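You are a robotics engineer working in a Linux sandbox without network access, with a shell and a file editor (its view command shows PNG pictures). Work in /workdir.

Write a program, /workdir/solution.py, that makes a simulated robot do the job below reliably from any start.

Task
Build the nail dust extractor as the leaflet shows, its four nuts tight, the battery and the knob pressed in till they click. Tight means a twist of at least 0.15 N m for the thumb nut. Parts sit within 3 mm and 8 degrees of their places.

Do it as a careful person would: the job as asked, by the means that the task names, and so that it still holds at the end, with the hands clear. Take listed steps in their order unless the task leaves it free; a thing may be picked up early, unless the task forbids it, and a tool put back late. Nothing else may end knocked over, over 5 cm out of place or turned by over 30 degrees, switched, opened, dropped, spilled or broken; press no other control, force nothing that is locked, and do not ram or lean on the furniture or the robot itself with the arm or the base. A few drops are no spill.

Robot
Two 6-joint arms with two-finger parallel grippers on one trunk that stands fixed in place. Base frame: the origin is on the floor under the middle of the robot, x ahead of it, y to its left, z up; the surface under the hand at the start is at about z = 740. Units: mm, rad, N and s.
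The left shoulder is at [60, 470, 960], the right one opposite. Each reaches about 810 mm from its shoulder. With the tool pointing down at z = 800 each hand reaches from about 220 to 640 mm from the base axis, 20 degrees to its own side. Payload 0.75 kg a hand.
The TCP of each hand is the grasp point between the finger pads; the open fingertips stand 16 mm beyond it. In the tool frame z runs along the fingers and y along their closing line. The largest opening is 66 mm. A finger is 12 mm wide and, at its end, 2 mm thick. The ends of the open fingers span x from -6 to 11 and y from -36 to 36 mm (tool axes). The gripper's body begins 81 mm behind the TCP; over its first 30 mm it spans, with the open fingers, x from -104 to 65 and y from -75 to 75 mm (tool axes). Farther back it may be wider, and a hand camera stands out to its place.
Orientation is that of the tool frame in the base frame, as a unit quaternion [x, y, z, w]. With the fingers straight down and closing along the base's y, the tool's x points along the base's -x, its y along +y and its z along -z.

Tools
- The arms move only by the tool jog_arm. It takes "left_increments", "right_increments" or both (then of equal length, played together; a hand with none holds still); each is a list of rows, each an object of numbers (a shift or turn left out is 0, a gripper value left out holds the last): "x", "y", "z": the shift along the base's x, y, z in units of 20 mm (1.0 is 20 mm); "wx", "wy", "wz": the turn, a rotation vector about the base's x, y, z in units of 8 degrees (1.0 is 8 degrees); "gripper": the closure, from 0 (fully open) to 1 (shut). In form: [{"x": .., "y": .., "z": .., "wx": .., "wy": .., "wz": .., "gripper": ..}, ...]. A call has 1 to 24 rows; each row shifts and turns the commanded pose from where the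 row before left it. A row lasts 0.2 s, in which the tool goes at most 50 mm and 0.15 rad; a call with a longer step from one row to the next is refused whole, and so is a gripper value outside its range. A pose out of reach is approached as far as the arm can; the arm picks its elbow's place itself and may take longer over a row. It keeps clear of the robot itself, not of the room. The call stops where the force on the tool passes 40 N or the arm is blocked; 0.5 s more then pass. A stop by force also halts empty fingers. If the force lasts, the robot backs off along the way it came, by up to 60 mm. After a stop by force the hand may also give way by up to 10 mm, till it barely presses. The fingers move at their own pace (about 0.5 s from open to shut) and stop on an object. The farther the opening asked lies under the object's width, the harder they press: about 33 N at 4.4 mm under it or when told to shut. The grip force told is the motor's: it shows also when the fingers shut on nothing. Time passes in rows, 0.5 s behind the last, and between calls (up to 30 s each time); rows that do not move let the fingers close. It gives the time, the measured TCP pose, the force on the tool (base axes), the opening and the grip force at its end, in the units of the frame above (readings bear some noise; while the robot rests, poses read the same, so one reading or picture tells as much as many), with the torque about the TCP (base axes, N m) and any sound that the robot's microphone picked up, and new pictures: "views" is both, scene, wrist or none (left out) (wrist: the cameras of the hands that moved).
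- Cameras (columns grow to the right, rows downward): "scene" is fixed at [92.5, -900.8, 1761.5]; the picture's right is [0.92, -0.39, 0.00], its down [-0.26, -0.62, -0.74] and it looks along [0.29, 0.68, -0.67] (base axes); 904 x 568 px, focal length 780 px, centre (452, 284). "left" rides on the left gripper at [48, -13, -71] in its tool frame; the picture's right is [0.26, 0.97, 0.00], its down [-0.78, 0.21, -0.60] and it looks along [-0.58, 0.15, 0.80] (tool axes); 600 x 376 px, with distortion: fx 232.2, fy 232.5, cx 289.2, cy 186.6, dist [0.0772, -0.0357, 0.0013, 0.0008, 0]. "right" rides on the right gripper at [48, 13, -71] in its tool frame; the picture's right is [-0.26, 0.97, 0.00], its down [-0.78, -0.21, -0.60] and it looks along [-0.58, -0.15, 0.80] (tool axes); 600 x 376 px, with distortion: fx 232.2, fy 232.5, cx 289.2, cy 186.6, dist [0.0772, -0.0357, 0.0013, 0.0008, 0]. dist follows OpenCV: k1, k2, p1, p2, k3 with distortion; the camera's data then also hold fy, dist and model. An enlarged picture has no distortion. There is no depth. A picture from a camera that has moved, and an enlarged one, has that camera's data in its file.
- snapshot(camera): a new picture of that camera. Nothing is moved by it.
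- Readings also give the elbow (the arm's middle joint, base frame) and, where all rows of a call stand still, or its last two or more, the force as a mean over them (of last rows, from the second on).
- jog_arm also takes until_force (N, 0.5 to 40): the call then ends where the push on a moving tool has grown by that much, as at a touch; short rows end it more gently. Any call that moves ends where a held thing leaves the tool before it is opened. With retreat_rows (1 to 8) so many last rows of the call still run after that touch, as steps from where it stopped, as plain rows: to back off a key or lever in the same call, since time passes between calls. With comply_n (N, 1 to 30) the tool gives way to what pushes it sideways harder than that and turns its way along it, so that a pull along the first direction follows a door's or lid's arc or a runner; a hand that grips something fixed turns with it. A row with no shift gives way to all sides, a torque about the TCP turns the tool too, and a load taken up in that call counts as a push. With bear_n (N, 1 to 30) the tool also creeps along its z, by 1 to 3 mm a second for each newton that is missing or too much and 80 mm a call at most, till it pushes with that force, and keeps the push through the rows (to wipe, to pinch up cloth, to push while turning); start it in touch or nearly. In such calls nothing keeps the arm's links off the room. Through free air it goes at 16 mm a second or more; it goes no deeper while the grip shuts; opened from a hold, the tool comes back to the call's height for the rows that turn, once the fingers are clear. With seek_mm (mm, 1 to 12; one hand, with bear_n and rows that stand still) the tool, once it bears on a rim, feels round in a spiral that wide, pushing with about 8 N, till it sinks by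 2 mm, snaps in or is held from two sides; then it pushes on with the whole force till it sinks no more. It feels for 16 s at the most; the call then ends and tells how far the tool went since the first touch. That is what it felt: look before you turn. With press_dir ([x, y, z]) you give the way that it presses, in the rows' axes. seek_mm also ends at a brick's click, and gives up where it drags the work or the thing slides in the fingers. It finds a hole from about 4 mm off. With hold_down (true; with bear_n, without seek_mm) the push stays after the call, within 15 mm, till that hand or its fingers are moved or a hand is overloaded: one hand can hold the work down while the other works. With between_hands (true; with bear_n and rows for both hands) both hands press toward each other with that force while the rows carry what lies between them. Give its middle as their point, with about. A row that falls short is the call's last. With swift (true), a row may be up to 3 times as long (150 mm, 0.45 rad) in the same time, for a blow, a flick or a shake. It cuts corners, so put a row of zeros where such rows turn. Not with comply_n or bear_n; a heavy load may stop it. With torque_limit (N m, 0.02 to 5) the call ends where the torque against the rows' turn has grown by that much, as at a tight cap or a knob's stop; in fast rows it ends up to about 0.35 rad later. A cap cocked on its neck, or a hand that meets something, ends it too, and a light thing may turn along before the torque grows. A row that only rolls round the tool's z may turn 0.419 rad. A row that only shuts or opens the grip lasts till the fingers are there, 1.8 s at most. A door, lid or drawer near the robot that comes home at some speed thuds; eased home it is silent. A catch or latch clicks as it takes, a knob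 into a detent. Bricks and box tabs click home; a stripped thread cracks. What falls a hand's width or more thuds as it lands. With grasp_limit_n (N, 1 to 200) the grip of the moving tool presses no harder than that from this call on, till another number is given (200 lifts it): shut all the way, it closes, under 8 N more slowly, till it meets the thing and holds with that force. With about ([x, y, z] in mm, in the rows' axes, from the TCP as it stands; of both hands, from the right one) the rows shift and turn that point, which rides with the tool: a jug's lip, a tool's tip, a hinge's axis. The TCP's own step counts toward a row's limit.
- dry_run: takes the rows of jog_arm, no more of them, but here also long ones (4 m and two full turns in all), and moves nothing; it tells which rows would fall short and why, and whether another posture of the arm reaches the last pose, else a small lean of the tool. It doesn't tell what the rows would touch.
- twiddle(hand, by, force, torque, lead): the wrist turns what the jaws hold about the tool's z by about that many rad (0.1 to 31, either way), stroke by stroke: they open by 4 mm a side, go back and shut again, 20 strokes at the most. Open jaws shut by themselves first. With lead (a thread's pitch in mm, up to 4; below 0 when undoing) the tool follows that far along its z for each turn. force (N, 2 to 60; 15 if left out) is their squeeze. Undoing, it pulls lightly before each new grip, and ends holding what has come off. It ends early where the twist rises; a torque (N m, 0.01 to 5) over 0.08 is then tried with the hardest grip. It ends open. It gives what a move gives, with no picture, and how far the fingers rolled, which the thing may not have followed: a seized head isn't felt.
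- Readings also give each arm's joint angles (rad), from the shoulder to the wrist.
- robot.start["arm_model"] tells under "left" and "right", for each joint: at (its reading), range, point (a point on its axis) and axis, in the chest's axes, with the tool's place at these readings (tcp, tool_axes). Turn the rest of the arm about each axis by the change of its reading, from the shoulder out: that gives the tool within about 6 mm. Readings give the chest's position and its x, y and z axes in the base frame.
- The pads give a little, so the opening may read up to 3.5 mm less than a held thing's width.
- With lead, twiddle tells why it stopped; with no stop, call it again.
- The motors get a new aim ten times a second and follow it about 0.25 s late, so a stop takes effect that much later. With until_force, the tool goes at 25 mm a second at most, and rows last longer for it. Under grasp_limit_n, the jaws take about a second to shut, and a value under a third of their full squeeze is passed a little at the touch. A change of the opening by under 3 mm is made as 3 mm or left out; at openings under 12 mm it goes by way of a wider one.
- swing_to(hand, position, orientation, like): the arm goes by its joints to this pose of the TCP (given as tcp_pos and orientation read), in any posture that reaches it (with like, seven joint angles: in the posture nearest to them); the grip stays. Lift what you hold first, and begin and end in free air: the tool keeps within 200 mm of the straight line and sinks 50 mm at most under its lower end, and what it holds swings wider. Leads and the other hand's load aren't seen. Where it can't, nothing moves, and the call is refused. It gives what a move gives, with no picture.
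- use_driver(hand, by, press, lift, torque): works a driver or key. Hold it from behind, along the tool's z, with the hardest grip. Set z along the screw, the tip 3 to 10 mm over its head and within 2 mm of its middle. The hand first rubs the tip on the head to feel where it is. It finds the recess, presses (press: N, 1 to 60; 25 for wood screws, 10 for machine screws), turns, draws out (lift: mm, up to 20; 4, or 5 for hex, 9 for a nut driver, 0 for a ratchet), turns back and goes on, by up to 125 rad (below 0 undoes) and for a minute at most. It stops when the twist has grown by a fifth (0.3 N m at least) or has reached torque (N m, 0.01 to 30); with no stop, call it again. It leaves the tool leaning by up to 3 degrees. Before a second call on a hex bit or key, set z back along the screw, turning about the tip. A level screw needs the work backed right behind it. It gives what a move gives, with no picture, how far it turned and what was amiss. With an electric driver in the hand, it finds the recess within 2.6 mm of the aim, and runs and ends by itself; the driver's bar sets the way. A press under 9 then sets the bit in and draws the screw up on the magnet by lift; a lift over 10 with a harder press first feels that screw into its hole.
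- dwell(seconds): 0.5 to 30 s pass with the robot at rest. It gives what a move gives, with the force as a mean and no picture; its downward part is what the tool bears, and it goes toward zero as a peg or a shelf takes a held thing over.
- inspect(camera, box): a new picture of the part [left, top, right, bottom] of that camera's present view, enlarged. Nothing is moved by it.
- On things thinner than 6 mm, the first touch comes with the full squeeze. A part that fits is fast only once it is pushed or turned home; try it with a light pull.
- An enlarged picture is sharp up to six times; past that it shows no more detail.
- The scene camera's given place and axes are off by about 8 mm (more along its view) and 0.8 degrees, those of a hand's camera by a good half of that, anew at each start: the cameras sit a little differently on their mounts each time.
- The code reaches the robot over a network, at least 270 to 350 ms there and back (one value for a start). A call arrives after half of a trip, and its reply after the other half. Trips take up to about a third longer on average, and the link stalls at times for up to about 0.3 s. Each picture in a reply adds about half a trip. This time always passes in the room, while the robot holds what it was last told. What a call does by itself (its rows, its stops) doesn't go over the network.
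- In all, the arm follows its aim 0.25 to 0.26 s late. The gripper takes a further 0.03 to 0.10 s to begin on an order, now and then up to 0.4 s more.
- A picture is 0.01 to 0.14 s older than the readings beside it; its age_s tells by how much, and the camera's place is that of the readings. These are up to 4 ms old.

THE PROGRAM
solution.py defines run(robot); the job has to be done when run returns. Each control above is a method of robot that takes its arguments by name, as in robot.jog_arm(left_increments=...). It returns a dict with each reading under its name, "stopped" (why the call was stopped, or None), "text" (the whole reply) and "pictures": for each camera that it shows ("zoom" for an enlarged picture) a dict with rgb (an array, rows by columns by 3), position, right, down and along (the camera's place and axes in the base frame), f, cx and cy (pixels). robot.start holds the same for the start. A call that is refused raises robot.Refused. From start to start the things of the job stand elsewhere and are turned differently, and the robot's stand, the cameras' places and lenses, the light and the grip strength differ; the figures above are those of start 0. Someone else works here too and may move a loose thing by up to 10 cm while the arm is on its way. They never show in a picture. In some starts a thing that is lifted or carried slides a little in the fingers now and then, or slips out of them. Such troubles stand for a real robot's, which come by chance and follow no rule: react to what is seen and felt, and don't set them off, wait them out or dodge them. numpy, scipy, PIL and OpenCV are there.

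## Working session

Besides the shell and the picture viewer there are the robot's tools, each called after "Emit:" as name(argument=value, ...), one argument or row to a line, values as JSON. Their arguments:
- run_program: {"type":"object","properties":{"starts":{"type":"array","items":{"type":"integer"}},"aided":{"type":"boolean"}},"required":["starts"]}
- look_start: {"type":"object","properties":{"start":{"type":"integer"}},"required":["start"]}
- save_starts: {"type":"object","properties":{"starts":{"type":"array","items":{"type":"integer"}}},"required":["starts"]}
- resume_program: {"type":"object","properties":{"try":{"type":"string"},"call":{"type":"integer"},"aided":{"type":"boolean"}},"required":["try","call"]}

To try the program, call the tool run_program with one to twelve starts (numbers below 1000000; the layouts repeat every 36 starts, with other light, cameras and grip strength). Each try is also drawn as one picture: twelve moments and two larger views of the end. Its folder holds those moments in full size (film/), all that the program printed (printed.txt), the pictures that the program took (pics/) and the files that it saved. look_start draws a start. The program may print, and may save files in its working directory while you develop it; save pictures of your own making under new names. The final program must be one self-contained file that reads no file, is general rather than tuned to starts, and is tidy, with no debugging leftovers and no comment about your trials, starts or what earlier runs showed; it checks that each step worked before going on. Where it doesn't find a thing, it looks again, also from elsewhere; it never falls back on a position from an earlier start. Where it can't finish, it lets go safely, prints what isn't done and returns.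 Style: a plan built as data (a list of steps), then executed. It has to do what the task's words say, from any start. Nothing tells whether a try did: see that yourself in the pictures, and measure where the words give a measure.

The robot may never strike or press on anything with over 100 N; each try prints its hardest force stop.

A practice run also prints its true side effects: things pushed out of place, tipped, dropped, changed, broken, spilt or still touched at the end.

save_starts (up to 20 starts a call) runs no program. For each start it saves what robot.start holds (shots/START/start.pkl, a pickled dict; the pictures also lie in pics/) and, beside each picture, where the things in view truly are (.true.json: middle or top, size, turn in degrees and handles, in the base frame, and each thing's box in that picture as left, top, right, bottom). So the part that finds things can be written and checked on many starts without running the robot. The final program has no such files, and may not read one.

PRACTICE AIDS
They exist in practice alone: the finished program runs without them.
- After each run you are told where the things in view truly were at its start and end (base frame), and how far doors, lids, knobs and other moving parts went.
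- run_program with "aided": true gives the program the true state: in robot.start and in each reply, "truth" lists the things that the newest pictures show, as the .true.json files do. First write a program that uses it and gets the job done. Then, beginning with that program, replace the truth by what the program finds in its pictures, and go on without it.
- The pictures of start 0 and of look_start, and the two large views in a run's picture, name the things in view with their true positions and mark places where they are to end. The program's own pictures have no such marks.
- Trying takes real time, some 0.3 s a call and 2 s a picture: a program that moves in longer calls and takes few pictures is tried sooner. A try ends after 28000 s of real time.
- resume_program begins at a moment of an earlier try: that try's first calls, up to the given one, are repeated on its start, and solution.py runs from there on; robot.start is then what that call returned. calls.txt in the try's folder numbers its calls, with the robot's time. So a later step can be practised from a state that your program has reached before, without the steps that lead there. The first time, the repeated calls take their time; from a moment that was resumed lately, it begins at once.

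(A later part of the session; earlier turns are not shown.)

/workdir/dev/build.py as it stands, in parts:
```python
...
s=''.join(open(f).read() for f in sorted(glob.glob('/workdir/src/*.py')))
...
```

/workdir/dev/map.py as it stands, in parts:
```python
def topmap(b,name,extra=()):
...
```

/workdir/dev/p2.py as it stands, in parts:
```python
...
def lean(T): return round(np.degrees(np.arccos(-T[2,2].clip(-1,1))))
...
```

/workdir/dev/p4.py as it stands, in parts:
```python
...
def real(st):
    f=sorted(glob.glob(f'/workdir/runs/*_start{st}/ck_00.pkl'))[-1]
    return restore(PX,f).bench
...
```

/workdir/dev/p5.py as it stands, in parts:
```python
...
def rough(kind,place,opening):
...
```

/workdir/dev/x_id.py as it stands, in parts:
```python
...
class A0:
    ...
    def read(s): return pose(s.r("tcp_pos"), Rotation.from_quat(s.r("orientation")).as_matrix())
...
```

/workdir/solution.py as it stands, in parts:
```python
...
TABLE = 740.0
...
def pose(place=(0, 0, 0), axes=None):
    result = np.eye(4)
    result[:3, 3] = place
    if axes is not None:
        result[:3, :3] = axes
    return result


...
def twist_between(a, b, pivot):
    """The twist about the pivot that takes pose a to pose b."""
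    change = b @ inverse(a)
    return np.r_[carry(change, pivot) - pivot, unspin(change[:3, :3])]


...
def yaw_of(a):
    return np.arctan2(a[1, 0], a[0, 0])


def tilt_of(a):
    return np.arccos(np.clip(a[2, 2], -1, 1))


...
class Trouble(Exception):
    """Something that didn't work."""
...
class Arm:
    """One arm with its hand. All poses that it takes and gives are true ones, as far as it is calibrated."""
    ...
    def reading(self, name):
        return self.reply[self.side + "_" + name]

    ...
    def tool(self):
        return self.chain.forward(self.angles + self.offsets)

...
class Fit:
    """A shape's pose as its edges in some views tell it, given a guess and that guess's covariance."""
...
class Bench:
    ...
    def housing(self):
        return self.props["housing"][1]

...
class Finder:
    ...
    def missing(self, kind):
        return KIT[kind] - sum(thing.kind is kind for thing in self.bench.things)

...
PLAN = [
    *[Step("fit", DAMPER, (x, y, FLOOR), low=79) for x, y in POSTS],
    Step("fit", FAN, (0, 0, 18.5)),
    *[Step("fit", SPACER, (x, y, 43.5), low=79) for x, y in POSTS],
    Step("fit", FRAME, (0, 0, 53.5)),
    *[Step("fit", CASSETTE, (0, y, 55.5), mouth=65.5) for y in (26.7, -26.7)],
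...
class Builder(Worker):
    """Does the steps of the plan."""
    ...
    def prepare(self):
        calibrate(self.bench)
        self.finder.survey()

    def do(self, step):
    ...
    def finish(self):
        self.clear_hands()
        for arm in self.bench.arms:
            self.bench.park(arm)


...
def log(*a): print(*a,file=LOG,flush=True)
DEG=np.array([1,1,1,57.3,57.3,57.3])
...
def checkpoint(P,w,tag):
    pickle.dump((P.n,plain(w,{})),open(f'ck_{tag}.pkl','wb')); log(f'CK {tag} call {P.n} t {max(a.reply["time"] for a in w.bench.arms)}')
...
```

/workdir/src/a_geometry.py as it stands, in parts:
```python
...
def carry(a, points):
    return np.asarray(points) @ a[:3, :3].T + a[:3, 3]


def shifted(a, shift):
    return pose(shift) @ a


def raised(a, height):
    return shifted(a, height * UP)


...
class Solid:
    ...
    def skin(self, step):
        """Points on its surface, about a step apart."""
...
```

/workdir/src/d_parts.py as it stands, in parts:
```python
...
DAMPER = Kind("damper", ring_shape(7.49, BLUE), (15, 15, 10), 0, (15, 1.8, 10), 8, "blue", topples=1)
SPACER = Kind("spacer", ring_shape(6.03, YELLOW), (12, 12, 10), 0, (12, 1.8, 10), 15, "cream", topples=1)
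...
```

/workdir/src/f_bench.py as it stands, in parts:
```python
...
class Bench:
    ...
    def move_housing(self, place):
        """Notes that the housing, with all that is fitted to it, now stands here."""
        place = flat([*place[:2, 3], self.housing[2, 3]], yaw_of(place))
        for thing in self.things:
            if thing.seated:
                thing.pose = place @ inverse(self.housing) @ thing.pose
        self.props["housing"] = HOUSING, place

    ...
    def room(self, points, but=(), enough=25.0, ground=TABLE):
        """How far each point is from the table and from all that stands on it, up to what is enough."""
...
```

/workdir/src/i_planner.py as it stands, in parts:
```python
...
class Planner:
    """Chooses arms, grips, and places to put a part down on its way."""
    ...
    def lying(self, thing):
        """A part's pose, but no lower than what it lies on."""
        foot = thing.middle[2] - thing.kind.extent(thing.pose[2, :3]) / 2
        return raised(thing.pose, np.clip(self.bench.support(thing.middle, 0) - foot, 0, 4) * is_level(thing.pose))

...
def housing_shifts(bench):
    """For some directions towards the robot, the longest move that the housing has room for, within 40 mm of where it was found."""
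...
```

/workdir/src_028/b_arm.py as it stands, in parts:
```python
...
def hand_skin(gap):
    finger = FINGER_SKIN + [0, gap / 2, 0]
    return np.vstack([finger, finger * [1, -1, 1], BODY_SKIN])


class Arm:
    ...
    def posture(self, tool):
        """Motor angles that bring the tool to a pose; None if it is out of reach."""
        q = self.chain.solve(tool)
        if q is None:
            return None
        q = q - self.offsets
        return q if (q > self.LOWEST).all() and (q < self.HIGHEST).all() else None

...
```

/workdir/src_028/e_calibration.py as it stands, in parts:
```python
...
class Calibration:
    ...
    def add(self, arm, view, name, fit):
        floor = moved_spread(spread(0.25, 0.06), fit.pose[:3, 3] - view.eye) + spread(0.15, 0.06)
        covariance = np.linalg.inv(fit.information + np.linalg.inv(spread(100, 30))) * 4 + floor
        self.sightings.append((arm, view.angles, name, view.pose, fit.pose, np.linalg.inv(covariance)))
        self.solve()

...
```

```bash
cd /workdir && cat src/j_worker.py src/k_builder.py
```

```text
# ---------------------------------------------------------------- handling

def close_view(arm, kind, place, margin):
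    return arm.zoom(carry(place, kind.middle + (kind.corners - kind.middle) * (1 + margin / kind.radius)), 2)


class Worker:
    """Takes parts up and puts them down."""

    def __init__(self, robot):
        self.bench = Bench(robot)
        self.finder = Finder(self.bench)
        self.shunned, self.lost, self.held = [], {}, None

    @property
    def planner(self):
        return Planner(self.bench, self.shunned)

    def lose(self, thing, why=""):
        """Notes that it is no longer known where a part is."""
        self.bench.things.remove(thing)
        self.lost[thing.kind] = thing
        for arm in self.bench.arms:
            arm.load = None if arm.load is thing else arm.load
        return Trouble("the %s %s" % (thing.kind.name, why))

    def find_again(self, kind):
        """Looks for a lost part under the place where it last was, then around that, and then everywhere."""
        bench, thing = self.bench, self.lost.pop(kind, None)
        if thing and self.finder.missing(kind):
            spot = bench.landing(thing)
            self.finder.follow_up(spot, kind)
            self.finder.search([kind], spot, 150, 110)
        for _ in range(2):
            if not bench.loose(kind):
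                self.finder.search([kind], bench.middle, 700, 110)

    def check_place(self, arm, thing):
        """Makes sure from above that a part still lies where it did, and tells its place more exactly."""
        view = close_view(arm, thing.kind, thing.pose, 10)
        tilt = 0.3 if thing.kind.radius < 15 else 1
        doubt = spread([2, 2, 0.8], [tilt, tilt, 2])
        fit = refit([view], thing.kind, thing.pose, doubt, Fit.WIDE)
        if fit.quality < 0.65:
            fit = max((refit([view], thing.kind, shifted(thing.pose, 3 * shift), doubt, Fit.WIDE) for shift in [UP, -UP, *compass(6)]),
                      key=lambda fit: fit.support)
        if fit.quality < 0.5:
            raise self.lose(thing, "isn't where it was")
        thing.pose = fit.pose

    def check_hold(self, arm):
        """Makes sure by the fingers' gap that a part is still in the hand."""
        arm.load.pose = arm.tool @ arm.grip
        if arm.gap < arm.width - 5:
            raise self.lose(arm.load, "has left the hand")

    def check_load(self, arm):
        """Finds out how a part sits in the hand, as it may have slid or swung between the fingers."""
        self.check_hold(arm)
        kind = arm.load.kind
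        view = close_view(arm, kind, arm.load.pose, 10)
        view.tinted = kind is not SPACER
        guess, doubt = view.tool @ arm.grip, spread([1.2, 1.2, 0.7], 1.5)
        fit = refit([view], kind, guess, doubt)
        slips = [nudged(guess, np.r_[-drop * UP, swing * view.tool[:3, 1]], carry(view.tool, FINGERTIP - 4 * UP))
                 for drop, swing in itertools.product((0, 3, 6), (0, -0.15, 0.15))]
        slid = max((refit([view], kind, slip, doubt * 3, Fit.WIDE) for slip in slips), key=lambda fit: fit.support)
        fit = slid if slid.support > 1.15 * fit.support else fit
        if fit.quality < 0.42:
            raise Trouble("the %s doesn't sit right in the hand" % kind.name)
        arm.grip = inverse(view.tool) @ fit.pose

    def take(self, how):
        arm, thing = how.arm, how.thing
        arm.open_to(how.opening)
        self.bench.travel(arm, raised(thing.pose @ how.grip, 40))
        self.check_place(arm, thing)
        tool = thing.pose @ how.grip
        self.shunned.append(tool)
        arm.descend(tool, 1.0)
        arm.open_to(0, grasp_limit_n=thing.kind.squeeze)
        if not how.width - 5 < arm.gap < how.span + 2.5:
            raise self.lose(thing, "isn't between the fingers")
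        arm.load, arm.width, self.held = thing, how.width, (thing.pose, tool)
        arm.grip = shifted(inverse(how.grip), (inverse(arm.tool) @ tool)[:3, 3] * [1, 0, 1])
        arm.rise(40)
        self.check_hold(arm)

    def let_go(self, arm, rise, play=6):
        arm.relieve()
        arm.load.pose = arm.tool @ arm.grip
        arm.open_to(max(arm.width, arm.gap) + play)
        arm.load = None
        arm.rise(rise)

    def set_down(self, arm, place, tool):
        """Puts what a hand holds down by touch, about at this place and with the hand turned so."""
        skin = arm.load.kind.skin
        tool = raised(tool, carry(place, skin)[:, 2].min() - carry(tool @ arm.grip, skin)[:, 2].min())
        self.bench.travel(arm, raised(tool, 40))
        self.check_hold(arm)
        arm.slide(raised(tool, 14), 10)
        arm.correct(0.85)
        arm.sink(tool[2, 3] - 6, 2.5, 3)
        self.let_go(arm, 40)

    def relay(self, how):
        """Puts a part down on its way, and sees how it has come to lie."""
        thing = how.thing
        self.set_down(how.arm, how.goal, how.goal @ how.grip)
        self.lose(thing)
        self.find_again(thing.kind)

    def clear_hands(self):
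        """Gets the hands into free air, and puts back what they hold."""
        for arm in self.bench.arms:
            if arm.load:
                with contextlib.suppress(Trouble):
                    self.check_hold(arm)
            if arm not in self.bench.away:
                if not arm.load and arm.reading("grasp_force") > 2:
                    arm.open_to(arm.gap + 10)
                arm.rise(40)
            if arm.load:
                thing = arm.load
                self.set_down(arm, *self.held)
                self.lose(thing)

    def among_parts(self, view, but=None):
        """The view with the fitted parts and the hand's load known to stand in its way."""
        things = [thing for thing in self.bench.things if thing.seated and thing is not but]
        view = view.behind((solid, thing.pose) for thing in things for solid in thing.kind.shape.solids)
        view.covers += view.load
        return view

    def housing_from(self, arm):
        """The housing's pose as it shows from here."""
        fit = Fit([self.among_parts(arm.look())], HOUSING, self.bench.housing, spread([1.5, 1.5, 0.5], [0.1, 0.1, 0.4]), Fit.FINE)
        if fit.quality < 0.3:
            raise Trouble("the housing isn't where it was")
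        return fit.pose

    def locate_housing(self):
        """Looks where the housing now stands."""
        bench, eyes = self.bench, []
        for _ in range(3):
            arm, tool = bench.vantage(carry(bench.housing, (25, -26, 60)), 280, eyes)
            bench.travel(arm, tool)
            view, doubt = arm.look(), spread([4, 4, 0.7], [0.15, 0.15, 2])
            fit = Fit([self.among_parts(view)], HOUSING, bench.housing, doubt)
            if fit.quality < 0.6:
                yaws = yaw_of(bench.housing) + np.radians(np.arange(-42, 43, 3))
                guesses = search([view], HOUSING, grid(bench.housing[:3, 3], 120, 120, 6), yaws, 6)
                fit = max([fit] + [Fit([view], HOUSING, guess, doubt) for _, guess in guesses], key=lambda fit: fit.support)
            if fit.quality > 0.42:
                return bench.move_housing(fit.pose)
            eyes.append(view.eye)
        raise Trouble("the housing isn't to be seen")

    def pull_housing(self, shift):
        """Draws the housing along with the shut fingertips inside its wall."""
        bench, middle = self.bench, np.array([25, -26, WALL_TOP - 10])
        along = unit(shift) @ bench.housing[:3, :3]
        axis = np.abs(along).argmax()
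        point = middle + along * (62 * np.sign(along[axis]) - middle[axis]) / along[axis]
        point[1 - axis] = np.clip(point[1 - axis], -28, 28)
        arm, tool = self.planner.fingertips_at(carry(bench.housing, point), np.arange(24) * np.pi / 12, shift, [])
        points = carry(tool, hand_skin(0))
        slack = next((gone for gone in range(30) if bench.room(points + gone * unit(shift)).min() < 0), 30)
        arm.open_to(0, grasp_limit_n=10)
        bench.travel(arm, raised(tool, 30))
        arm.descend(tool, 1.5)
        arm.slide(shifted(tool, shift + slack * unit(shift)), 4)
        bench.move_housing(shifted(bench.housing, shift))
        arm.slide(shifted(tool, shift + slack / 3 * unit(shift)), 4)
        arm.rise(30)
        self.locate_housing()


# ---------------------------------------------------------------- the job

class Step:
    """One line of the plan: which kind of part goes where in the housing's frame, and what is then done to it.

    mouth: the height at which the part meets its guides. low: the height at which it is let go, if not in its seat.
    drops: from there it slides into its seat. play: by how much the fingers open to let it go.
    """

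    def __init__(self, kind, place, yaw=0.0, mouth=POST_TOP, low=None, drops=False, play=6, then=None):
        self.kind, self.seat, self.mouth, self.play, self.then = kind, flat(place, yaw), mouth, play, then
        self.low = low or place[2]
        self.rests = place[2] if drops else self.low
        self.rise = max(mouth + 22, POST_TOP + 15) - self.low

    def at(self, height):
        return raised(self.seat, height - self.seat[2, 3])

    def next_carry(self, planner):
        bench = planner.bench
        return planner.next_carry(bench.loose(self.kind), self.kind.alike(bench.housing @ self.at(self.low)), self.rise, self.play)

    def __str__(self):
        return "the %s at %.0f, %.0f" % (self.kind.name, *self.seat[:2, 3])


PLAN = [
    *[Step(DAMPER, (x, y, FLOOR), low=79, drops=True) for x, y in POSTS],
    Step(FAN, (0, 0, 18.5)),
    *[Step(SPACER, (x, y, 43.5), low=79, drops=True) for x, y in POSTS],
    Step(FRAME, (0, 0, 53.5)),
    *[Step(CASSETTE, (0, y, 55.5), mouth=65.5) for y in (26.7, -26.7)],
    Step(GRILLE, (0, 0, 76.5)),
    *[Step(NUT, (x, y, 78.4), low=83.4, then="tighten") for x, y in POSTS],
    Step(KNOB, (-42, -108, 48), mouth=56, low=50, then="press"),
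    Step(BATTERY, (59.5, -108, 21.5), mouth=DECK, low=37.5, play=4, then="press"),
    Step(REST, (105, 0, WALL_TOP), yaw=np.pi / 2, mouth=87),
]
PITCH = 0.8


def rehearsal(bench, steps, shift):
    """How many of these steps the hands couldn't get through with the housing shifted so, and their effort till then."""
    bench = copy.copy(bench)
    bench.things, bench.props = [copy.copy(thing) for thing in bench.things], dict(bench.props)
    bench.move_housing(shifted(bench.housing, shift))
    effort = 0.0
    for done, step in enumerate(steps):
        for _ in range(4 * bool(bench.loose(step.kind))):
            how = step.next_carry(Planner(bench))
            if how is None:
                return len(steps) - done, effort
            effort += how.cost
            if how.stop is None:
                how.thing.pose, how.thing.seated = bench.housing @ step.seat, True
                break
            how.thing.pose = how.stop
    return 0, effort


class Builder(Worker):
    """Does the steps of the plan."""
    TRIES = 6

    def prepare(self):
        calibrate(self.bench)
        self.finder.survey()

    def do(self, step):
        for attempt in range(self.TRIES):
            try:
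                if attempt:
                    self.recover(step)
                thing = self.part_at(step) or self.fit(step)
                if step.then and not thing.fast:
                    getattr(self, step.then)(step, thing)
                    self.locate_housing()
                return
            except Trouble as trouble:
                print("%s: %s" % (step, trouble))
        raise Trouble("%s failed %d times" % (step, self.TRIES))

    def recover(self, step):
        """Frees the hands, and finds out where the housing stands and whether the step's part is in its seat."""
        self.clear_hands()
        self.locate_housing()
        thing, lost, place = self.part_at(step), self.lost.get(step.kind), self.bench.housing @ step.at(step.rests)
        if not thing and lost and np.linalg.norm((lost.middle - place[:3, 3])[:2]) < 40:
            thing = Thing(step.kind, place)
        if thing:
            arm, tool = self.bench.vantage(carry(thing.pose, 2.3 * thing.kind.middle), 150 + 1.5 * thing.kind.radius, but=[thing])
            self.bench.travel(arm, tool)
            if self.sighted(arm, thing) is None:
                if thing.seated:
                    self.lose(thing)
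            elif not thing.seated:
                thing.seated = True
                self.bench.things.append(thing)

    def part_at(self, step):
        """The part that is in a step's seat, if any."""
        seat = (self.bench.housing @ step.seat)[:2, 3]
        return next((thing for thing in self.bench.things
                     if thing.kind is step.kind and thing.seated and np.linalg.norm(thing.pose[:2, 3] - seat) < 10), None)

    def make_room(self, step):
        """Draws the open housing a little nearer, if the rest of the plan can't be done where it stands."""
        bench, steps = self.bench, PLAN[PLAN.index(step):]
        undone, _ = rehearsal(bench, steps, np.zeros(3))
        if undone and any(later.kind is GRILLE for later in steps):
            outcomes = [(*rehearsal(bench, steps, shift), tuple(shift)) for shift in housing_shifts(bench)]
            if outcomes and min(outcomes)[0] < undone:
                self.pull_housing(np.array(min(outcomes)[2]))

    def fetch(self, step):
        """Gets a part into a hand that can take it to its seat."""
        self.find_again(step.kind)
        if step.kind is GRILLE:
            self.make_room(step)
        for _ in range(5):
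            if not self.bench.loose(step.kind):
                raise Trouble("no such part is to be seen")
            how = step.next_carry(self.planner)
            if not how:
                self.make_room(step)
                how = step.next_carry(self.planner)
            if not how:
                raise self.lose(self.bench.loose(step.kind)[0], "can't be got to its place")
            self.take(how)
            if how.stop is None:
                return how
            self.relay(how)
        raise Trouble("it doesn't get within reach")

    def fit(self, step):
        how = self.fetch(step)
        arm, thing, goal = how.arm, how.thing, inverse(self.bench.housing) @ how.goal
        self.check_load(arm)
        for miss in [np.zeros(3), np.zeros(3), *compass(4)]:
            self.bench.travel(arm, raised(self.bench.housing @ goal @ inverse(arm.grip), step.rise))
            self.check_load(arm)
            place = self.housing_from(arm) @ goal
            if self.insert(arm, shifted(place, miss) @ inverse(arm.grip), step.mouth - step.low):
                break
            arm.rise(step.rise)
        else:
            raise Trouble("it doesn't go in")
        self.let_go(arm, step.rise, step.play)
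        thing.pose = raised(place, step.rests - step.low)
        if self.sighted(arm, thing) is None:
            raise self.lose(thing, "doesn't show in its seat")
        thing.pose, thing.seated, self.shunned = self.bench.housing @ raised(goal, step.rests - step.low), True, []
        return thing

    def insert(self, arm, tool, depth):
        """Lowers a part into its guides, which begin so far above the pose; tells whether it got there."""
        level = tool[2, 3]
        arm.descend(raised(tool, depth + 2.5), 0.6)
        if arm.sink(level + max(0, depth - 6), 2.5, 6):
            arm.sink(level - 2, 4, 6)
        return arm.tool[2, 3] < level + 2.5

    def sighted(self, arm, thing):
        """A part's pose as it shows from here; None if it doesn't show where it should be."""
        view = self.among_parts(close_view(arm, thing.kind, thing.pose, 8), thing)
        view = view.behind((solid, self.bench.housing) for solid in HOUSING.solids)
        view.tinted = thing.kind not in (SPACER, KNOB)
        fit = refit([view], thing.kind, thing.pose, spread([1, 1, 2], 1), Fit.WIDE)
        miss = twist_between(thing.pose, fit.pose, thing.middle)
        good = fit.quality > 0.5 and np.hypot(*miss[:2]) < 3 and abs(miss[2]) < 4 and np.linalg.norm(miss[3:5]) < 0.12
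        return fit.pose if good else None

    def tighten(self, step, nut):
        arm, grips = self.planner.stroke(nut)
        arm.open_to(36)
        self.bench.travel(arm, raised(pose(nut.pose[:3, 3]) @ grips[0], 12))
        looked, firm = -np.inf, 0
        while firm < 2:
            if nut.turned > looked + 6:
                place, looked = self.sighted(arm, nut), nut.turned
                if place is None:
                    raise Trouble("it doesn't show on its post")
                nut.pose = pose(place[:3, 3])
            if nut.turned > 70:
                raise Trouble("it doesn't get tight")
            firm = (firm + 1) * self.turn(arm, nut, grips, nut.turned > 30)
        nut.fast = True
        arm.rise(30)

    def turn(self, arm, nut, grips, carefully):
        """One stroke, from above the nut and back there; tells whether the nut was tight."""
        tools = [raised(nut.pose @ grip, -i * TURN_STEP * PITCH / (2 * np.pi)) for i, grip in enumerate(grips)]
        arm.slide(tools[0], 2.5)
        arm.correct(0.6)
        if np.linalg.norm(arm.error[:3]) > 2.5:
            arm.play([arm.aim])
        arm.open_to(0, grasp_limit_n=40 if carefully else NUT.squeeze)
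        if abs(arm.gap - 21) > 2.5:
            raise Trouble("it isn't between the fingers")
        done, twists, tight = 1, [], False
        while done < len(tools) and not tight:
            piece = tools[done:done + 2 if carefully else None]
            arm.follow(piece)
            done += len(piece)
            twists.append(arm.twist)
            tight = carefully and (twists[-1] > 0.33 or sum(twists[-3:]) > 0.65)
        arm.open_to(36)
        nut.pose, nut.turned = raised(nut.pose, tools[done - 1][2, 3] - tools[0][2, 3]), nut.turned + (done - 1) * TURN_STEP
        arm.follow([raised(tool, 5) for tool in tools[done - 1::-1]])
        return tight

    def press(self, step, thing):
        """Presses on a part's middle with the shut fingertips, harder and harder till it clicks."""
        top, stroke = carry(thing.pose, 2 * thing.kind.middle), (self.bench.housing @ step.seat)[2, 3] - thing.pose[2, 3]
        outwards = [heading(top - arm.chain.shoulder) for arm in self.bench.arms]
        arm, tool = self.planner.fingertips_at(top, outwards, stroke * UP, [thing])
        arm.open_to(0, grasp_limit_n=10)
        self.bench.travel(arm, raised(tool, 30))
        arm.descend(raised(tool, 5))
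        arm.clicked, force = False, 6
        arm.sink(tool[2, 3] + stroke - 3, 1.5, 3)
        while not arm.clicked and force < 36:
            level = arm.tool[2, 3]
            arm.bear(force)
            force += 2.5 * (level - arm.tool[2, 3] < 0.7)
        thing.pose, thing.fast = raised(thing.pose, np.clip(arm.tool[2, 3] - tool[2, 3], stroke, 0)), arm.clicked
        arm.bear(0)
        arm.rise(30)
        if not thing.fast:
            raise Trouble("it doesn't click")

    def finish(self):
        """Leaves the hands empty and clear of the work."""
        for _ in range(2):
            with contextlib.suppress(Trouble):
                self.clear_hands()
                for arm in self.bench.arms:
                    self.bench.park(arm)
                return
        for arm in self.bench.arms:
            with contextlib.suppress(Trouble):
                if arm.load:
                    arm.sink(TABLE, 4, 3)
                    self.let_go(arm, 60)


def run(robot):
    builder, steps = Builder(robot), list(PLAN)
    try:
        builder.prepare()
        while steps:
            builder.do(steps[0])
            steps.pop(0)
    except (Trouble, robot.Refused) as trouble:
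        print("Stopped, as %s. Not done:" % trouble, "; ".join(map(str, steps)))
    builder.finish()
```

```bash
cd /workdir && for f in build harness x_log x_full x_sv off p7 p4 p5 map p2; do echo "#### $f"; cat dev/$f.py; done
```

```text
#### build
import sys,glob
s=''.join(open(f).read() for f in sorted(glob.glob('/workdir/src/*.py')))
for f in sys.argv[1:]: s+='\n\n'+open(f'/workdir/dev/{f}.py').read()
compile(s,'solution.py','exec'); open('/workdir/solution.py','w').write(s)
#### harness
import pickle,time,os,traceback
np.set_printoptions(suppress=True,precision=1,linewidth=220)
LOG=open('log.txt','w')
def log(*a): print(*a,file=LOG,flush=True)
DEG=np.array([1,1,1,57.3,57.3,57.3])
def keep(v,gap=66): return dict(rgb=v.rgb,pose=v.pose,f=v.focal,c=v.centre,lens=v.lens,tool=v.tool,gap=gap)
class Proxy:
    def __init__(s,r): s._r=r; s.start=r.start; s.Refused=getattr(r,'Refused',None); s.n=0; s.last=r.start
    def __getattr__(s,name):
        f=getattr(s._r,name)
        def call(**k):
            s.n+=1; r=f(**k); s.last=r
            if r.get('stopped'): log('   STOP',s.n,name,r['stopped'])
            odd=[l for l in r['text'].split('\n') if l and not l.startswith(('left','right','time','chest'))]
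            if odd and name not in('snapshot','inspect'): log('   TEXT',s.n,odd)
            return r
        return call
SHAPES=dict(housing=HOUSING,walls=WALLS,zone=LEAFLET_ZONE,**{n:p[0] for n,p in PROPS.items()})
def plain(o,memo):
    if isinstance(o,Proxy): return ('@robot',)
    if isinstance(o,Kind): return ('@kind',o.name)
    if isinstance(o,(list,tuple)): return type(o)(plain(x,memo) for x in o)
    if isinstance(o,dict): return {k:plain(x,memo) for k,x in o.items()}
    if isinstance(o,Shape): return ('@shape',[n for n,x in SHAPES.items() if x is o][0])
    if type(o).__name__ in globals() and hasattr(o,'__dict__'):
        if id(o) in memo: return ('@ref',id(o))
        memo[id(o)]=o; return ('@obj',id(o),type(o).__name__,plain(o.__dict__,memo))
    return o
def unplain(o,memo,robot):
    if isinstance(o,tuple) and o and isinstance(o[0],str) and o[0][:1]=='@':
        if o[0]=='@robot': return robot
        if o[0]=='@kind': return [k for k in KIT if k.name==o[1]][0]
        if o[0]=='@shape': return SHAPES[o[1]]
        if o[0]=='@mat': return None
        if o[0]=='@ref': return memo[o[1]]
        x=object.__new__(globals()[o[2]]); memo[o[1]]=x; x.__dict__.update(unplain(o[3],memo,robot)); return x
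    if isinstance(o,(list,tuple)): return type(o)(unplain(x,memo,robot) for x in o)
    if isinstance(o,dict): return {k:unplain(x,memo,robot) for k,x in o.items()}
    return o
def checkpoint(P,w,tag):
    pickle.dump((P.n,plain(w,{})),open(f'ck_{tag}.pkl','wb')); log(f'CK {tag} call {P.n} t {max(a.reply["time"] for a in w.bench.arms)}')
def restore(P,path):
    P.n,d=pickle.load(open(path,'rb')); return unplain(d,{},P)
def overlay(v,shape,P,name,text=''):
    im=v.rgb[...,::-1].copy()
    for p in edge_pixels(v,shape,P)[1]: cv2.circle(im,(int(p[0]*16),int(p[1]*16)),12,(0,0,255),-1,cv2.LINE_AA,4)
    cv2.putText(im,text,(3,14),0,.5,(0,255,255),1); cv2.imwrite(name+'.jpg',im)

def run(robot):
    global PX
    PX=Proxy(robot)
    try: main(PX)
    except Exception: log(traceback.format_exc()); print(traceback.format_exc()[-300:])
    pickle.dump(REC,open('rec.pkl','wb'))
def peek(arm,pts,shapes=(),name='p'):
    v=arm.zoom(pts); im=v.rgb[...,::-1].copy()
    for shape,P in shapes:
        for p in edge_pixels(v,shape,P)[1]: cv2.circle(im,(int(p[0]*16),int(p[1]*16)),12,(0,0,255),-1,cv2.LINE_AA,4)
    cv2.imwrite('f_%04d%s.jpg'%(PX.n,name),im); return v
_refit=refit; TRACE=[0]; REC=[]
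def refit(views,kind,guess,doubt,blurs=Fit.NEAR):
    f=_refit(views,kind,guess,doubt,blurs)
    if TRACE[0]:
        log('   fit',kind.name,'q%.2f'%f.quality,f.count,twist_between(guess,f.pose,guess[:3,3])*DEG); overlay(views[0],kind.shape,f.pose,'f_%04d'%PX.n,kind.name)
    return f
_play=Arm.play
def play(self,*a,**k):
    _play(self,*a,**k)
    REC.append((self.side,self.chain.solve(self.command),self.angles,np.r_[self.reading('ft_force'),self.reading('ft_torque')],self.way.copy(),self.aim))
    if TRACE[0]>1: log('     ',PX.n,'z%.1f'%self.target[2,3],'err',self.error*DEG,'F',np.array(self.reading('ft_force')),'gap',self.gap)
Arm.play=play
#### x_log
def wrap(cls,name,before=None,after=None):
    f=getattr(cls,name)
    def g(self,*a,**k):
        if before: before(self,*a,**k)
        r=f(self,*a,**k)
        if after: after(self,r,*a,**k)
        return r
    setattr(cls,name,g)
def lean_of(T): return np.degrees(np.arccos(-T[2,2].clip(-1,1)))
wrap(Worker,'take',lambda s,how: log(' TAKE',how.thing.kind.name,how.thing.pose[:3,3],'tilt %.0f'%np.degrees(tilt_of(how.thing.pose)),how.arm.side,'lean %.0f->%.0f'%(lean_of(how.thing.pose@how.grip),lean_of(how.goal@how.grip)),'cost %.1f'%how.cost,how.last or how.goal[:3,3],'call',PX.n),
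     lambda s,r,how: log('   gap',how.arm.gap,how.arm.reading('grasp_force')))
wrap(Worker,'housing_from',None,lambda s,r,arm: log('   housing',twist_between(s.bench.housing,r,(arm.tool)[:3,3])*DEG))
wrap(Builder,'insert',None,lambda s,r,arm,tool,depth: log('   insert',r,'over %.1f'%(arm.tool[2,3]-tool[2,3]),'err',arm.error*DEG,'push %.1f'%arm.push,'call',PX.n))
wrap(Planner,'stroke',None,lambda s,r,nut: log(' STROKE',r[0].side,len(r[1]),'lean %.0f'%lean_of(r[1][0]),'D %.0f'%np.linalg.norm((nut.middle-r[0].chain.shoulder)[:2])))
wrap(Planner,'poke',None,lambda s,r,th: log(' POKE',r[0].side,'lean %.0f'%lean_of(r[1])))
wrap(Arm,'bear',None,lambda s,r,f: log('   bear',f,'err',s.error*DEG,'z %.1f'%s.tool[2,3],'F',np.array(s.reading('ft_force'))))
TW=[]
_tw=Arm.twist
def _twist(s):
    t=_tw.fget(s); TW.append((t,s.error)); return t
Arm.twist=property(_twist)
def _turned(s,r,arm,nut,grips,c):
    log('   turn',PX.n,'%.1f'%r[0],r[1],'tw',[int(100*t) for t,_ in TW],'maxerr',np.abs([e[:3] for _,e in TW]).max(0),'end',TW[-1][1][:3]); TW.clear()
wrap(Builder,'turn',None,_turned)
def do_steps(P,w,steps):
    for i in steps:
        log('STEP',i,PLAN[i],'call',P.n,'real %.0f'%(time.time()-T0)); w.do(PLAN[i]); checkpoint(P,w,'%02d'%(i+1))
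T0=time.time()
def upgrade(w):
    w.__class__=Builder; w.__dict__.setdefault('shunned',[])
    for a in w.bench.arms: a.__dict__.setdefault('adrift',False); a.__dict__.setdefault('clicked',False)
    return w
#### x_full
def main(P):
    w=Builder(P); w.prepare(); checkpoint(P,w,'00'); TRACE[0]=1
    log('housing',w.bench.housing[:3,3],np.degrees(yaw_of(w.bench.housing)),'mats',len(w.bench.mats),'things',len(w.bench.things))
    do_steps(P,w,range(len(PLAN))); w.finish(); print('DONE')
#### x_sv
def wrap(cls,name,before=None,after=None):
    f=getattr(cls,name)
    def g(self,*a,**k):
        if before: before(self,*a,**k)
        r=f(self,*a,**k)
        if after: after(self,r,*a,**k)
        return r
    setattr(cls,name,g)
T0=time.time()
wrap(Finder,'examine',None,lambda s,r,spot,kinds: log(' EX',PX.n,spot,[k.name for k in kinds],r and (r.kind.name,r.pose[:3,3],'tilt %.0f'%np.degrees(tilt_of(r.pose)))))
wrap(Finder,'search',lambda s,kinds,near,reach,h: log('SEARCH',PX.n,[k.name for k in kinds if s.missing(k)],reach))
def main(P):
    w=Builder(P); calibrate(w.bench); log('calibrated',P.n,'real %.0f cpu %.0f'%(time.time()-T0,time.process_time()),np.round(w.bench.calibration.misfits))
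    w.finder.survey(); checkpoint(P,w,'00'); b=w.bench
    log('real %.0f cpu %.0f'%(time.time()-T0,time.process_time()))
    for n,(s,p) in b.props.items(): log(n,p[:3,3]-b.middle,'%.0f'%np.degrees(yaw_of(p)))
    print('missing',[k.name for k in KIT if w.finder.missing(k)],'real %.0f'%(time.time()-T0))
#### off
import os; os.chdir('/workdir/out')
exec(open('/workdir/dev/ld.py').read())
exec(open('/workdir/dev/harness.py').read())
class _R: start=None
PX=Proxy(_R())
def ck(run,tag): return restore(PX,f'/workdir/runs/{run}/ck_{tag}.pkl')
import json
def pic(path):
    d=json.load(open(path+'.json')); d['rgb']=cv2.imread(path+'.png')[...,::-1].copy(); return d
def views_of(run,w,lo,hi,zoom=False):
    out=[]
    calls={int(l.split()[0]):l.split()[3] for l in open(f'/workdir/runs/{run}/calls.txt')}
    for f in sorted(glob.glob(f'/workdir/runs/{run}/pics/*.json'),key=lambda f:int(f.split('/')[-1].split('_')[0])):
        n,side=f.split('/')[-1][:-5].split('_')[:2]; n=int(n)
        if lo<=n<=hi and side!='scene' and ('zoom' in f)==zoom:
            d=pic(f[:-5]); arm=min(w.bench.arms,key=lambda a:(a.side not in f,a.chain.solve(camera_pose(d)@inverse(a.nominal_mount)) is None,np.linalg.norm(a.chain.wrist(camera_pose(d)@inverse(a.nominal_mount)))))
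            v=arm.view_of(d); v.n=n; out.append(v)
    return out
#### p7
exec(open('/workdir/dev/p4.py').read().rsplit("if __name__",1)[0])
for st in map(int,sys.argv[1:]):
    b=real(st); t0=time.time(); r=rehearsal(b,PLAN,np.zeros(3)); print(st,r,'%.0fs'%(time.time()-t0),flush=True)
    if r[0]:
        for s in housing_shifts(b):
            t0=time.time(); print('    ',s,rehearsal(b,PLAN,s),'%.0fs'%(time.time()-t0),flush=True)
#### p4
import os; os.environ['OPENBLAS_NUM_THREADS']='1'
exec(open('/workdir/dev/off.py').read()); cv2.setNumThreads(1)
exec(open('/workdir/dev/p2.py').read().split("def lean(T)")[1].join(['def lean(T)','']).split("if __name__")[0])
def real(st):
    f=sorted(glob.glob(f'/workdir/runs/*_start{st}/ck_00.pkl'))[-1]
    return restore(PX,f).bench
if __name__=='__main__':
  for st in map(int,sys.argv[1:]):
    b=real(st); t0=time.time(); out=trial(b,False)
    print(st,b.middle[:2].round(),' '.join(out),'%.0fs'%(time.time()-t0),flush=True)
#### p5
exec(open('/workdir/dev/p4.py').read().rsplit("if __name__",1)[0])
def rough(kind,place,opening):
    out=[]
    skews=np.radians([-20,-10,0,10,20])
    yaws=np.arange(36)*np.pi/18 if kind.handle else np.r_[skews,skews+np.pi]
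    offs=[0] if kind.handle else [-25,0,25]
    for yaw,l,r,o in itertools.product(yaws,LEANS,np.radians(np.arange(-25,26,5)),offs):
        T=hand_pose((0,0,0),yaw,l)@pose(axes=spin([r,0,0]))
        tips=carry(T,[(x,y*opening/2,16) for x in (-1,9) for y in (-1,1)])
        tipz=carry(T,FINGERTIP)[2]-tips[:,2].min()+1.5
        hi=tipz+abs(T[2,1])*kind.width/2-5*abs(T[2,0])
        if hi>kind.size[2]-2.5: continue
        mid=max(tipz+1.5,kind.size[2]/2)
        T=shifted(T,np.r_[o,0,mid]-carry(T,FINGERTIP-UP*(mid-tipz)/abs(T[2,2])))
        out.append((place@T,np.degrees([yaw,l,r]),o))
    return out
for st,k,rel in ((1,DAMPER,(151,90)),(3,DAMPER,(172,69)),(25,DAMPER,(156,64)),(27,SPACER,(159,92)),(16,DAMPER,(159,72)),(7,NUT,(147,-77)),(22,CASSETTE,(214,-284)),(25,CASSETTE,(207,-465)),(26,CASSETTE,(116,-389)),(28,CASSETTE,(163,-511)),(0,CASSETTE,(180,-442))):
    b=real(st); th=min((t for t in b.things if t.kind is k),key=lambda t:np.linalg.norm((t.middle-b.middle)[:2]-rel))
    op=k.width+(7 if k.handle else 12); skin=hand_skin(op); R=[]; need=np.clip(0.07*(16-skin[:,2])-3,-3,8)
    G=rough(k,th.pose,op); T=np.array([g[0] for g in G])
    for arm in b.arms:
        w=np.linalg.norm(T[:,:3,3]-199.7*T[:,:3,2]-arm.chain.shoulder,axis=1)
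        for i in np.flatnonzero((w<602)&(T[:,2,2]<-0.6)):
            t=T[i]
            if not all(arm.posture(raised(t,h)) is not None for h in (0,40,-12)): continue
            pts=carry(t,skin); m=b.room(pts,[th],12,-100)-np.maximum(need+2,1); g=(pts[:,2]-TABLE-need-8*(skin[:,2]<-20))+3*(skin[:,2]>0)
            R.append((min(m.min(),g.min()),arm.side,G[i][1],G[i][2],lean(t),skin[m.argmin()],m.min(),g.min()))
    print(st,k.name,th.pose[:3,3],len(R))
    seen=set()
    for r in sorted(R,key=lambda r:-r[0]):
        key=abs(round(r[2][2]))
        if key not in seen: seen.add(key); print('   %.1f'%r[0],*r[1:6],'%.1f %.1f'%r[6:])
#### map
def topmap(b,name,extra=()):
    im=np.full((620,1300,3),255,np.uint8); px=lambda p:np.c_[650+b.middle[1]-p[:,1],380+b.middle[0]-p[:,0]].astype(np.int32)
    for body,(shape,place) in {**b.props,**{t:(t.kind.shape,t.pose) for t in b.things}}.items():
        if body=='walls': continue
        for s in shape.solids: cv2.polylines(im,[cv2.convexHull(px(carry(place,s.corners)))],True,(0,0,0) if isinstance(body,str) else (200,0,0))
        if not isinstance(body,str): cv2.putText(im,body.kind.name[:2],tuple(px(body.middle[None])[0].tolist()),0,.45,(0,0,255))
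    for a in b.arms:
        for r in (600,700): cv2.circle(im,tuple(px(a.chain.shoulder[None])[0].tolist()),r,(0,170,0))
    for p in extra: cv2.circle(im,tuple(px(p[None])[0].tolist()),2,(255,0,255),-1)
    cv2.putText(im,name,(5,20),0,.7,(0,0,0)); return im
#### p2
exec(open('/workdir/dev/ld.py').read())
import json,time
NAMES={'fan damper':DAMPER,'frame spacer':SPACER,'extractor fan':FAN,'filter frame':FRAME,'filter cassette':CASSETTE,'extractor grille':GRILLE,'wrist rest':REST,'thumb nut':NUT}
def world(st):
    class R: start=pickle.load(open(f'/workdir/shots/{st}/start.pkl','rb'))
    T={}
    for f in glob.glob(f'/workdir/shots/{st}/pics/*.true.json'):
        for t in json.load(open(f))['things']: T[(t['name'],tuple(t['centre']))]=t
    b=Bench(R)
    for t in T.values():
        c=np.array(t['centre'],float)
        if 'housing' in t['name']: b.lay_out(flat([c[0],c[1],740],np.radians(t['yaw']+90))@pose((-25,26,0)))
        elif t['name'] in NAMES:
            k=NAMES[t['name']]; S=k.stances[1] if t['tilt']==90 else np.eye(4); z=c[2]-carry(S,k.middle)[2]
            b.things.append(Thing(k,flat([c[0],c[1],z],np.radians(t['yaw']+(0 if k is REST else 90)))@S))
    b.props['leaflet']=PROPS['leaflet'][0],pose(b.middle+[235,0,0])
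    return b
def lean(T): return round(np.degrees(np.arccos(-T[2,2].clip(-1,1))))
def trial(b,verbose=True):
    out=[]; fake=b.middle*[0,0,1]+[300,0,60]
    for s in PLAN:
        if getattr(s,'action','fit')!='fit': continue
        k=s.kind; goal=b.housing@s.at(s.low); rise=max(s.mouth+22,POST_TOP+15)-s.low
        cand=[t for t in b.things if t.kind is k and not t.seated]; txt=k.name[0]
        if not cand: b.things.append(Thing(k,b.housing@s.seat)); b.things[-1].seated=True; continue
        for hop in range(4):
            how=Planner(b).next_carry(cand,k.alike(goal),rise,s.play)
            if not how: txt+='FAIL%s'%(cand[0].middle-b.middle*[1,1,0])[:2].round(); th=cand[0]; break
            th=how.thing; txt+='%s%d/%d'%(how.arm.side[0].upper(),lean(th.pose@how.grip),lean(how.goal@how.grip)); txt+='*'*int(how.span>how.width); th.pose=how.goal if how.stop is None else how.stop
            if how.stop is None: break
            txt+='>'
        th.pose=b.housing@s.seat; th.seated=True
        if verbose or '>' in txt or 'FAIL' in txt or how.cost>3.5: out.append(txt)
    return out
if __name__=='__main__':
  for st in map(int,sys.argv[1:]):
    b=world(st); t0=time.time(); out=trial(b,False)
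    print(st,b.middle[:2].round(),' '.join(out),'%.0fs'%(time.time()-t0),flush=True)
```

```bash
cd /workdir && cat > dev/x_log.py <<'EOF'
cv2.setNumThreads(1)
def wrap(cls,name,before=None,after=None):
    f=getattr(cls,name)
    def g(self,*a,**k):
        if before: before(self,*a,**k)
        r=f(self,*a,**k)
        if after: after(self,r,*a,**k)
        return r
    setattr(cls,name,g)
def lean_of(T): return np.degrees(np.arccos(-T[2,2].clip(-1,1)))
wrap(Worker,'take',lambda s,how: log(' TAKE',how.thing.kind.name,how.thing.pose[:3,3],'tilt %.0f'%np.degrees(tilt_of(how.thing.pose)),how.arm.side,'lean %.0f->%.0f'%(lean_of(how.thing.pose@how.grip),lean_of(how.goal@how.grip)),'cost %.1f'%how.cost,'skew' if how.span>how.width else '',how.stop is None or how.stop[:3,3],'call',PX.n),
     lambda s,r,how: log('   gap',how.arm.gap,how.arm.reading('grasp_force')))
_Fit=Fit.__init__; LASTFIT=[None]
def _fit(s,*a,**k):
    _Fit(s,*a,**k); LASTFIT[0]=s
Fit.__init__=_fit
wrap(Worker,'housing_from',None,lambda s,r,arm: log('   housing q%.2f'%LASTFIT[0].quality,LASTFIT[0].count,twist_between(s.bench.housing,r,(arm.tool)[:3,3])*DEG))
wrap(Bench,'move_housing',lambda s,p: s.things and s.__dict__.get('real') is s and log('   MOVE_HOUSING q%.2f'%LASTFIT[0].quality,twist_between(s.housing,p,s.housing[:3,3])*DEG))
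wrap(Builder,'insert',None,lambda s,r,arm,tool,depth: log('   insert',r,'over %.1f'%(arm.tool[2,3]-tool[2,3]),'err',arm.error*DEG,'push %.1f'%arm.push,'call',PX.n))
wrap(Builder,'sighted',None,lambda s,r,arm,th: log('   sighted' if r is not None else '   NOT SIGHTED','q%.2f'%LASTFIT[0].quality,LASTFIT[0].count,twist_between(th.pose,LASTFIT[0].pose,th.middle)*DEG,'call',PX.n))
wrap(Planner,'stroke',None,lambda s,r,nut: log(' STROKE',r[0].side,len(r[1]),'lean %.0f'%lean_of(r[1][0]),'D %.0f'%np.linalg.norm((nut.middle-r[0].chain.shoulder)[:2])))
wrap(Planner,'fingertips_at',None,lambda s,r,*a: log(' POKE',r[0].side,'lean %.0f'%lean_of(r[1])))
wrap(Worker,'pull_housing',lambda s,sh: log(' PULL',sh,'call',PX.n))
wrap(Builder,'recover',lambda s,st: log(' RECOVER call',PX.n))
wrap(Finder,'examine',None,lambda s,r,spot,kinds: log(' EX',PX.n,spot,[k.name for k in kinds],r and (r.kind.name,r.pose[:3,3],'tilt %.0f'%np.degrees(tilt_of(r.pose)))))
wrap(Finder,'search',lambda s,kinds,near,reach,h: any(s.missing(k) for k in kinds) and log(' SEARCH',PX.n,[k.name for k in kinds if s.missing(k)],reach))
wrap(Arm,'bear',None,lambda s,r,f: log('   bear',f,'err',s.error*DEG,'z %.1f'%s.tool[2,3],'F',np.array(s.reading('ft_force'))))
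_Tr=Trouble.__init__
def _trouble(s,*a):
    _Tr(s,*a); log(' TROUBLE',*a,'call',PX.n)
Trouble.__init__=_trouble
TW=[]
_tw=Arm.twist
def _twist(s):
    t=_tw.fget(s); TW.append((t,s.error)); return t
Arm.twist=property(_twist)
def _turned(s,r,arm,nut,grips,c):
    log('   turn',PX.n,'%.1f'%nut.turned,r,'z%.1f'%(nut.pose[2,3]-TABLE),'tw',[int(100*t) for t,_ in TW],'maxerr',np.abs([e[:3] for _,e in TW]).max(0),'end',TW[-1][1][:3]); TW.clear()
wrap(Builder,'turn',None,_turned)
def do_steps(P,w,steps):
    for i in steps:
        log('STEP',i,PLAN[i],'call',P.n,'real %.0f cpu %.0f'%(time.time()-T0,time.process_time())); w.bench.real=w.bench
        w.do(PLAN[i]); del w.bench.real; checkpoint(P,w,'%02d'%(i+1))
T0=time.time()
EOF
cat > dev/x_full.py <<'EOF'
def main(P):
    w=Builder(P); w.prepare(); checkpoint(P,w,'00'); TRACE[0]=1
    log('housing',w.bench.housing[:3,3],np.degrees(yaw_of(w.bench.housing)),'props',len(w.bench.props),'things',len(w.bench.things))
    try:
        do_steps(P,w,range(len(PLAN))); print('DONE')
    finally:
        w.finish(); log('END real %.0f cpu %.0f'%(time.time()-T0,time.process_time()))
EOF
python dev/build.py harness x_log x_full && python -c "
import ast;ast.parse(open('solution.py').read())"; cat dev/ld.py | head -12; ls runs | tail -15; df -h /workdir | tail -1
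```

```text
import pickle,cv2,numpy as np,sys,glob
for f in sorted(glob.glob('/workdir/src/*.py')): exec(compile(open(f).read(),f,'exec'))
sys.path.insert(0,'/workdir/dev')
from plot import grid as tile, plot
np.set_printoptions(suppress=True,precision=2,linewidth=200)
def toview(d):
    p=dict(rgb=d['rgb'],f=d['f'][0],fy=d['f'][1],cx=d['c'][0]+.5,cy=d['c'][1]+.5)
    if d['lens'] is not None: p['dist']=d['lens']
    v=View(p,d['pose']); v.tool=d.get('tool')
    if v.tool is not None: v.covers=[(solid, v.tool @ pose([0, side * d['gap'] / 2, 0]), 1.0) for side in (1, -1) for solid in FINGERS[side]]
    return v
def rect(v,P,hx,hy,s=4,step=10,gamma=1):
027_start1
027_start2
027_start6
028_start0
028_start1
028_start10
028_start16
028_start19
028_start22
028_start25
028_start26
028_start27
028_start28
028_start3
028_start7
/dev/vda        252G  4.0G   78G   5% /
```

```bash
cd /workdir && cat > dev/p8.py <<'EOF'
exec(open('/workdir/dev/p5.py').read().split("for st,k,rel in")[0])
exec(open('/workdir/dev/map.py').read())
ims=[]
for st,k,rel in ((16,DAMPER,(159,72)),(25,DAMPER,(156,64)),(27,SPACER,(159,92))):
  b0=real(st); ims.append(topmap(b0,str(st)))
  for sh in [np.zeros(3),*housing_shifts(b0),np.array([-60,0,0.]),np.array([-80,0,0.])]:
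    b=real(st); b.move_housing(shifted(b.housing,sh)); th=min((t for t in b.things if t.kind is k),key=lambda t:np.linalg.norm((t.middle-b.middle)[:2]-rel))
    op=k.width+7; skin=hand_skin(op); R=[]; need=np.clip(0.07*(16-skin[:,2])-3,-3,8)
    G=rough(k,Planner(b).lying(th),op); T=np.array([g[0] for g in G])
    for arm in b.arms:
        w=np.linalg.norm(T[:,:3,3]-199.7*T[:,:3,2]-arm.chain.shoulder,axis=1)
        for i in np.flatnonzero((w<602)&(T[:,2,2]<-0.6)):
            t=T[i]
            if not all(arm.posture(raised(t,h)) is not None for h in (0,40,-12)): continue
            pts=carry(t,skin); m=b.room(pts,[th],12,-100)-np.maximum(need+2,1); g=(pts[:,2]-TABLE-need-8*(skin[:,2]<-20))+3*(skin[:,2]>0)
            R.append((min(m.min(),g.min()),arm.side,G[i][1],G[i][2],lean(t),skin[m.argmin()],m.min(),g.min(),pts[m.argmin()]-b.middle))
    print(st,k.name,th.pose[:3,3],'shift',sh,len(R),flush=True)
    seen=set()
    for r in sorted(R,key=lambda r:-r[0]):
        key=abs(round(r[2][2]))
        if key not in seen and key in(0,10,20): seen.add(key); print('   %.1f'%r[0],*r[1:6],'%.1f %.1f'%r[6:8],r[8].round())
cv2.imwrite('/workdir/out/map3.png',np.vstack(ims))
EOF
(nice python dev/p8.py > out/p8.txt 2>&1 &) ; sleep 1; echo started
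```

```text
started
```

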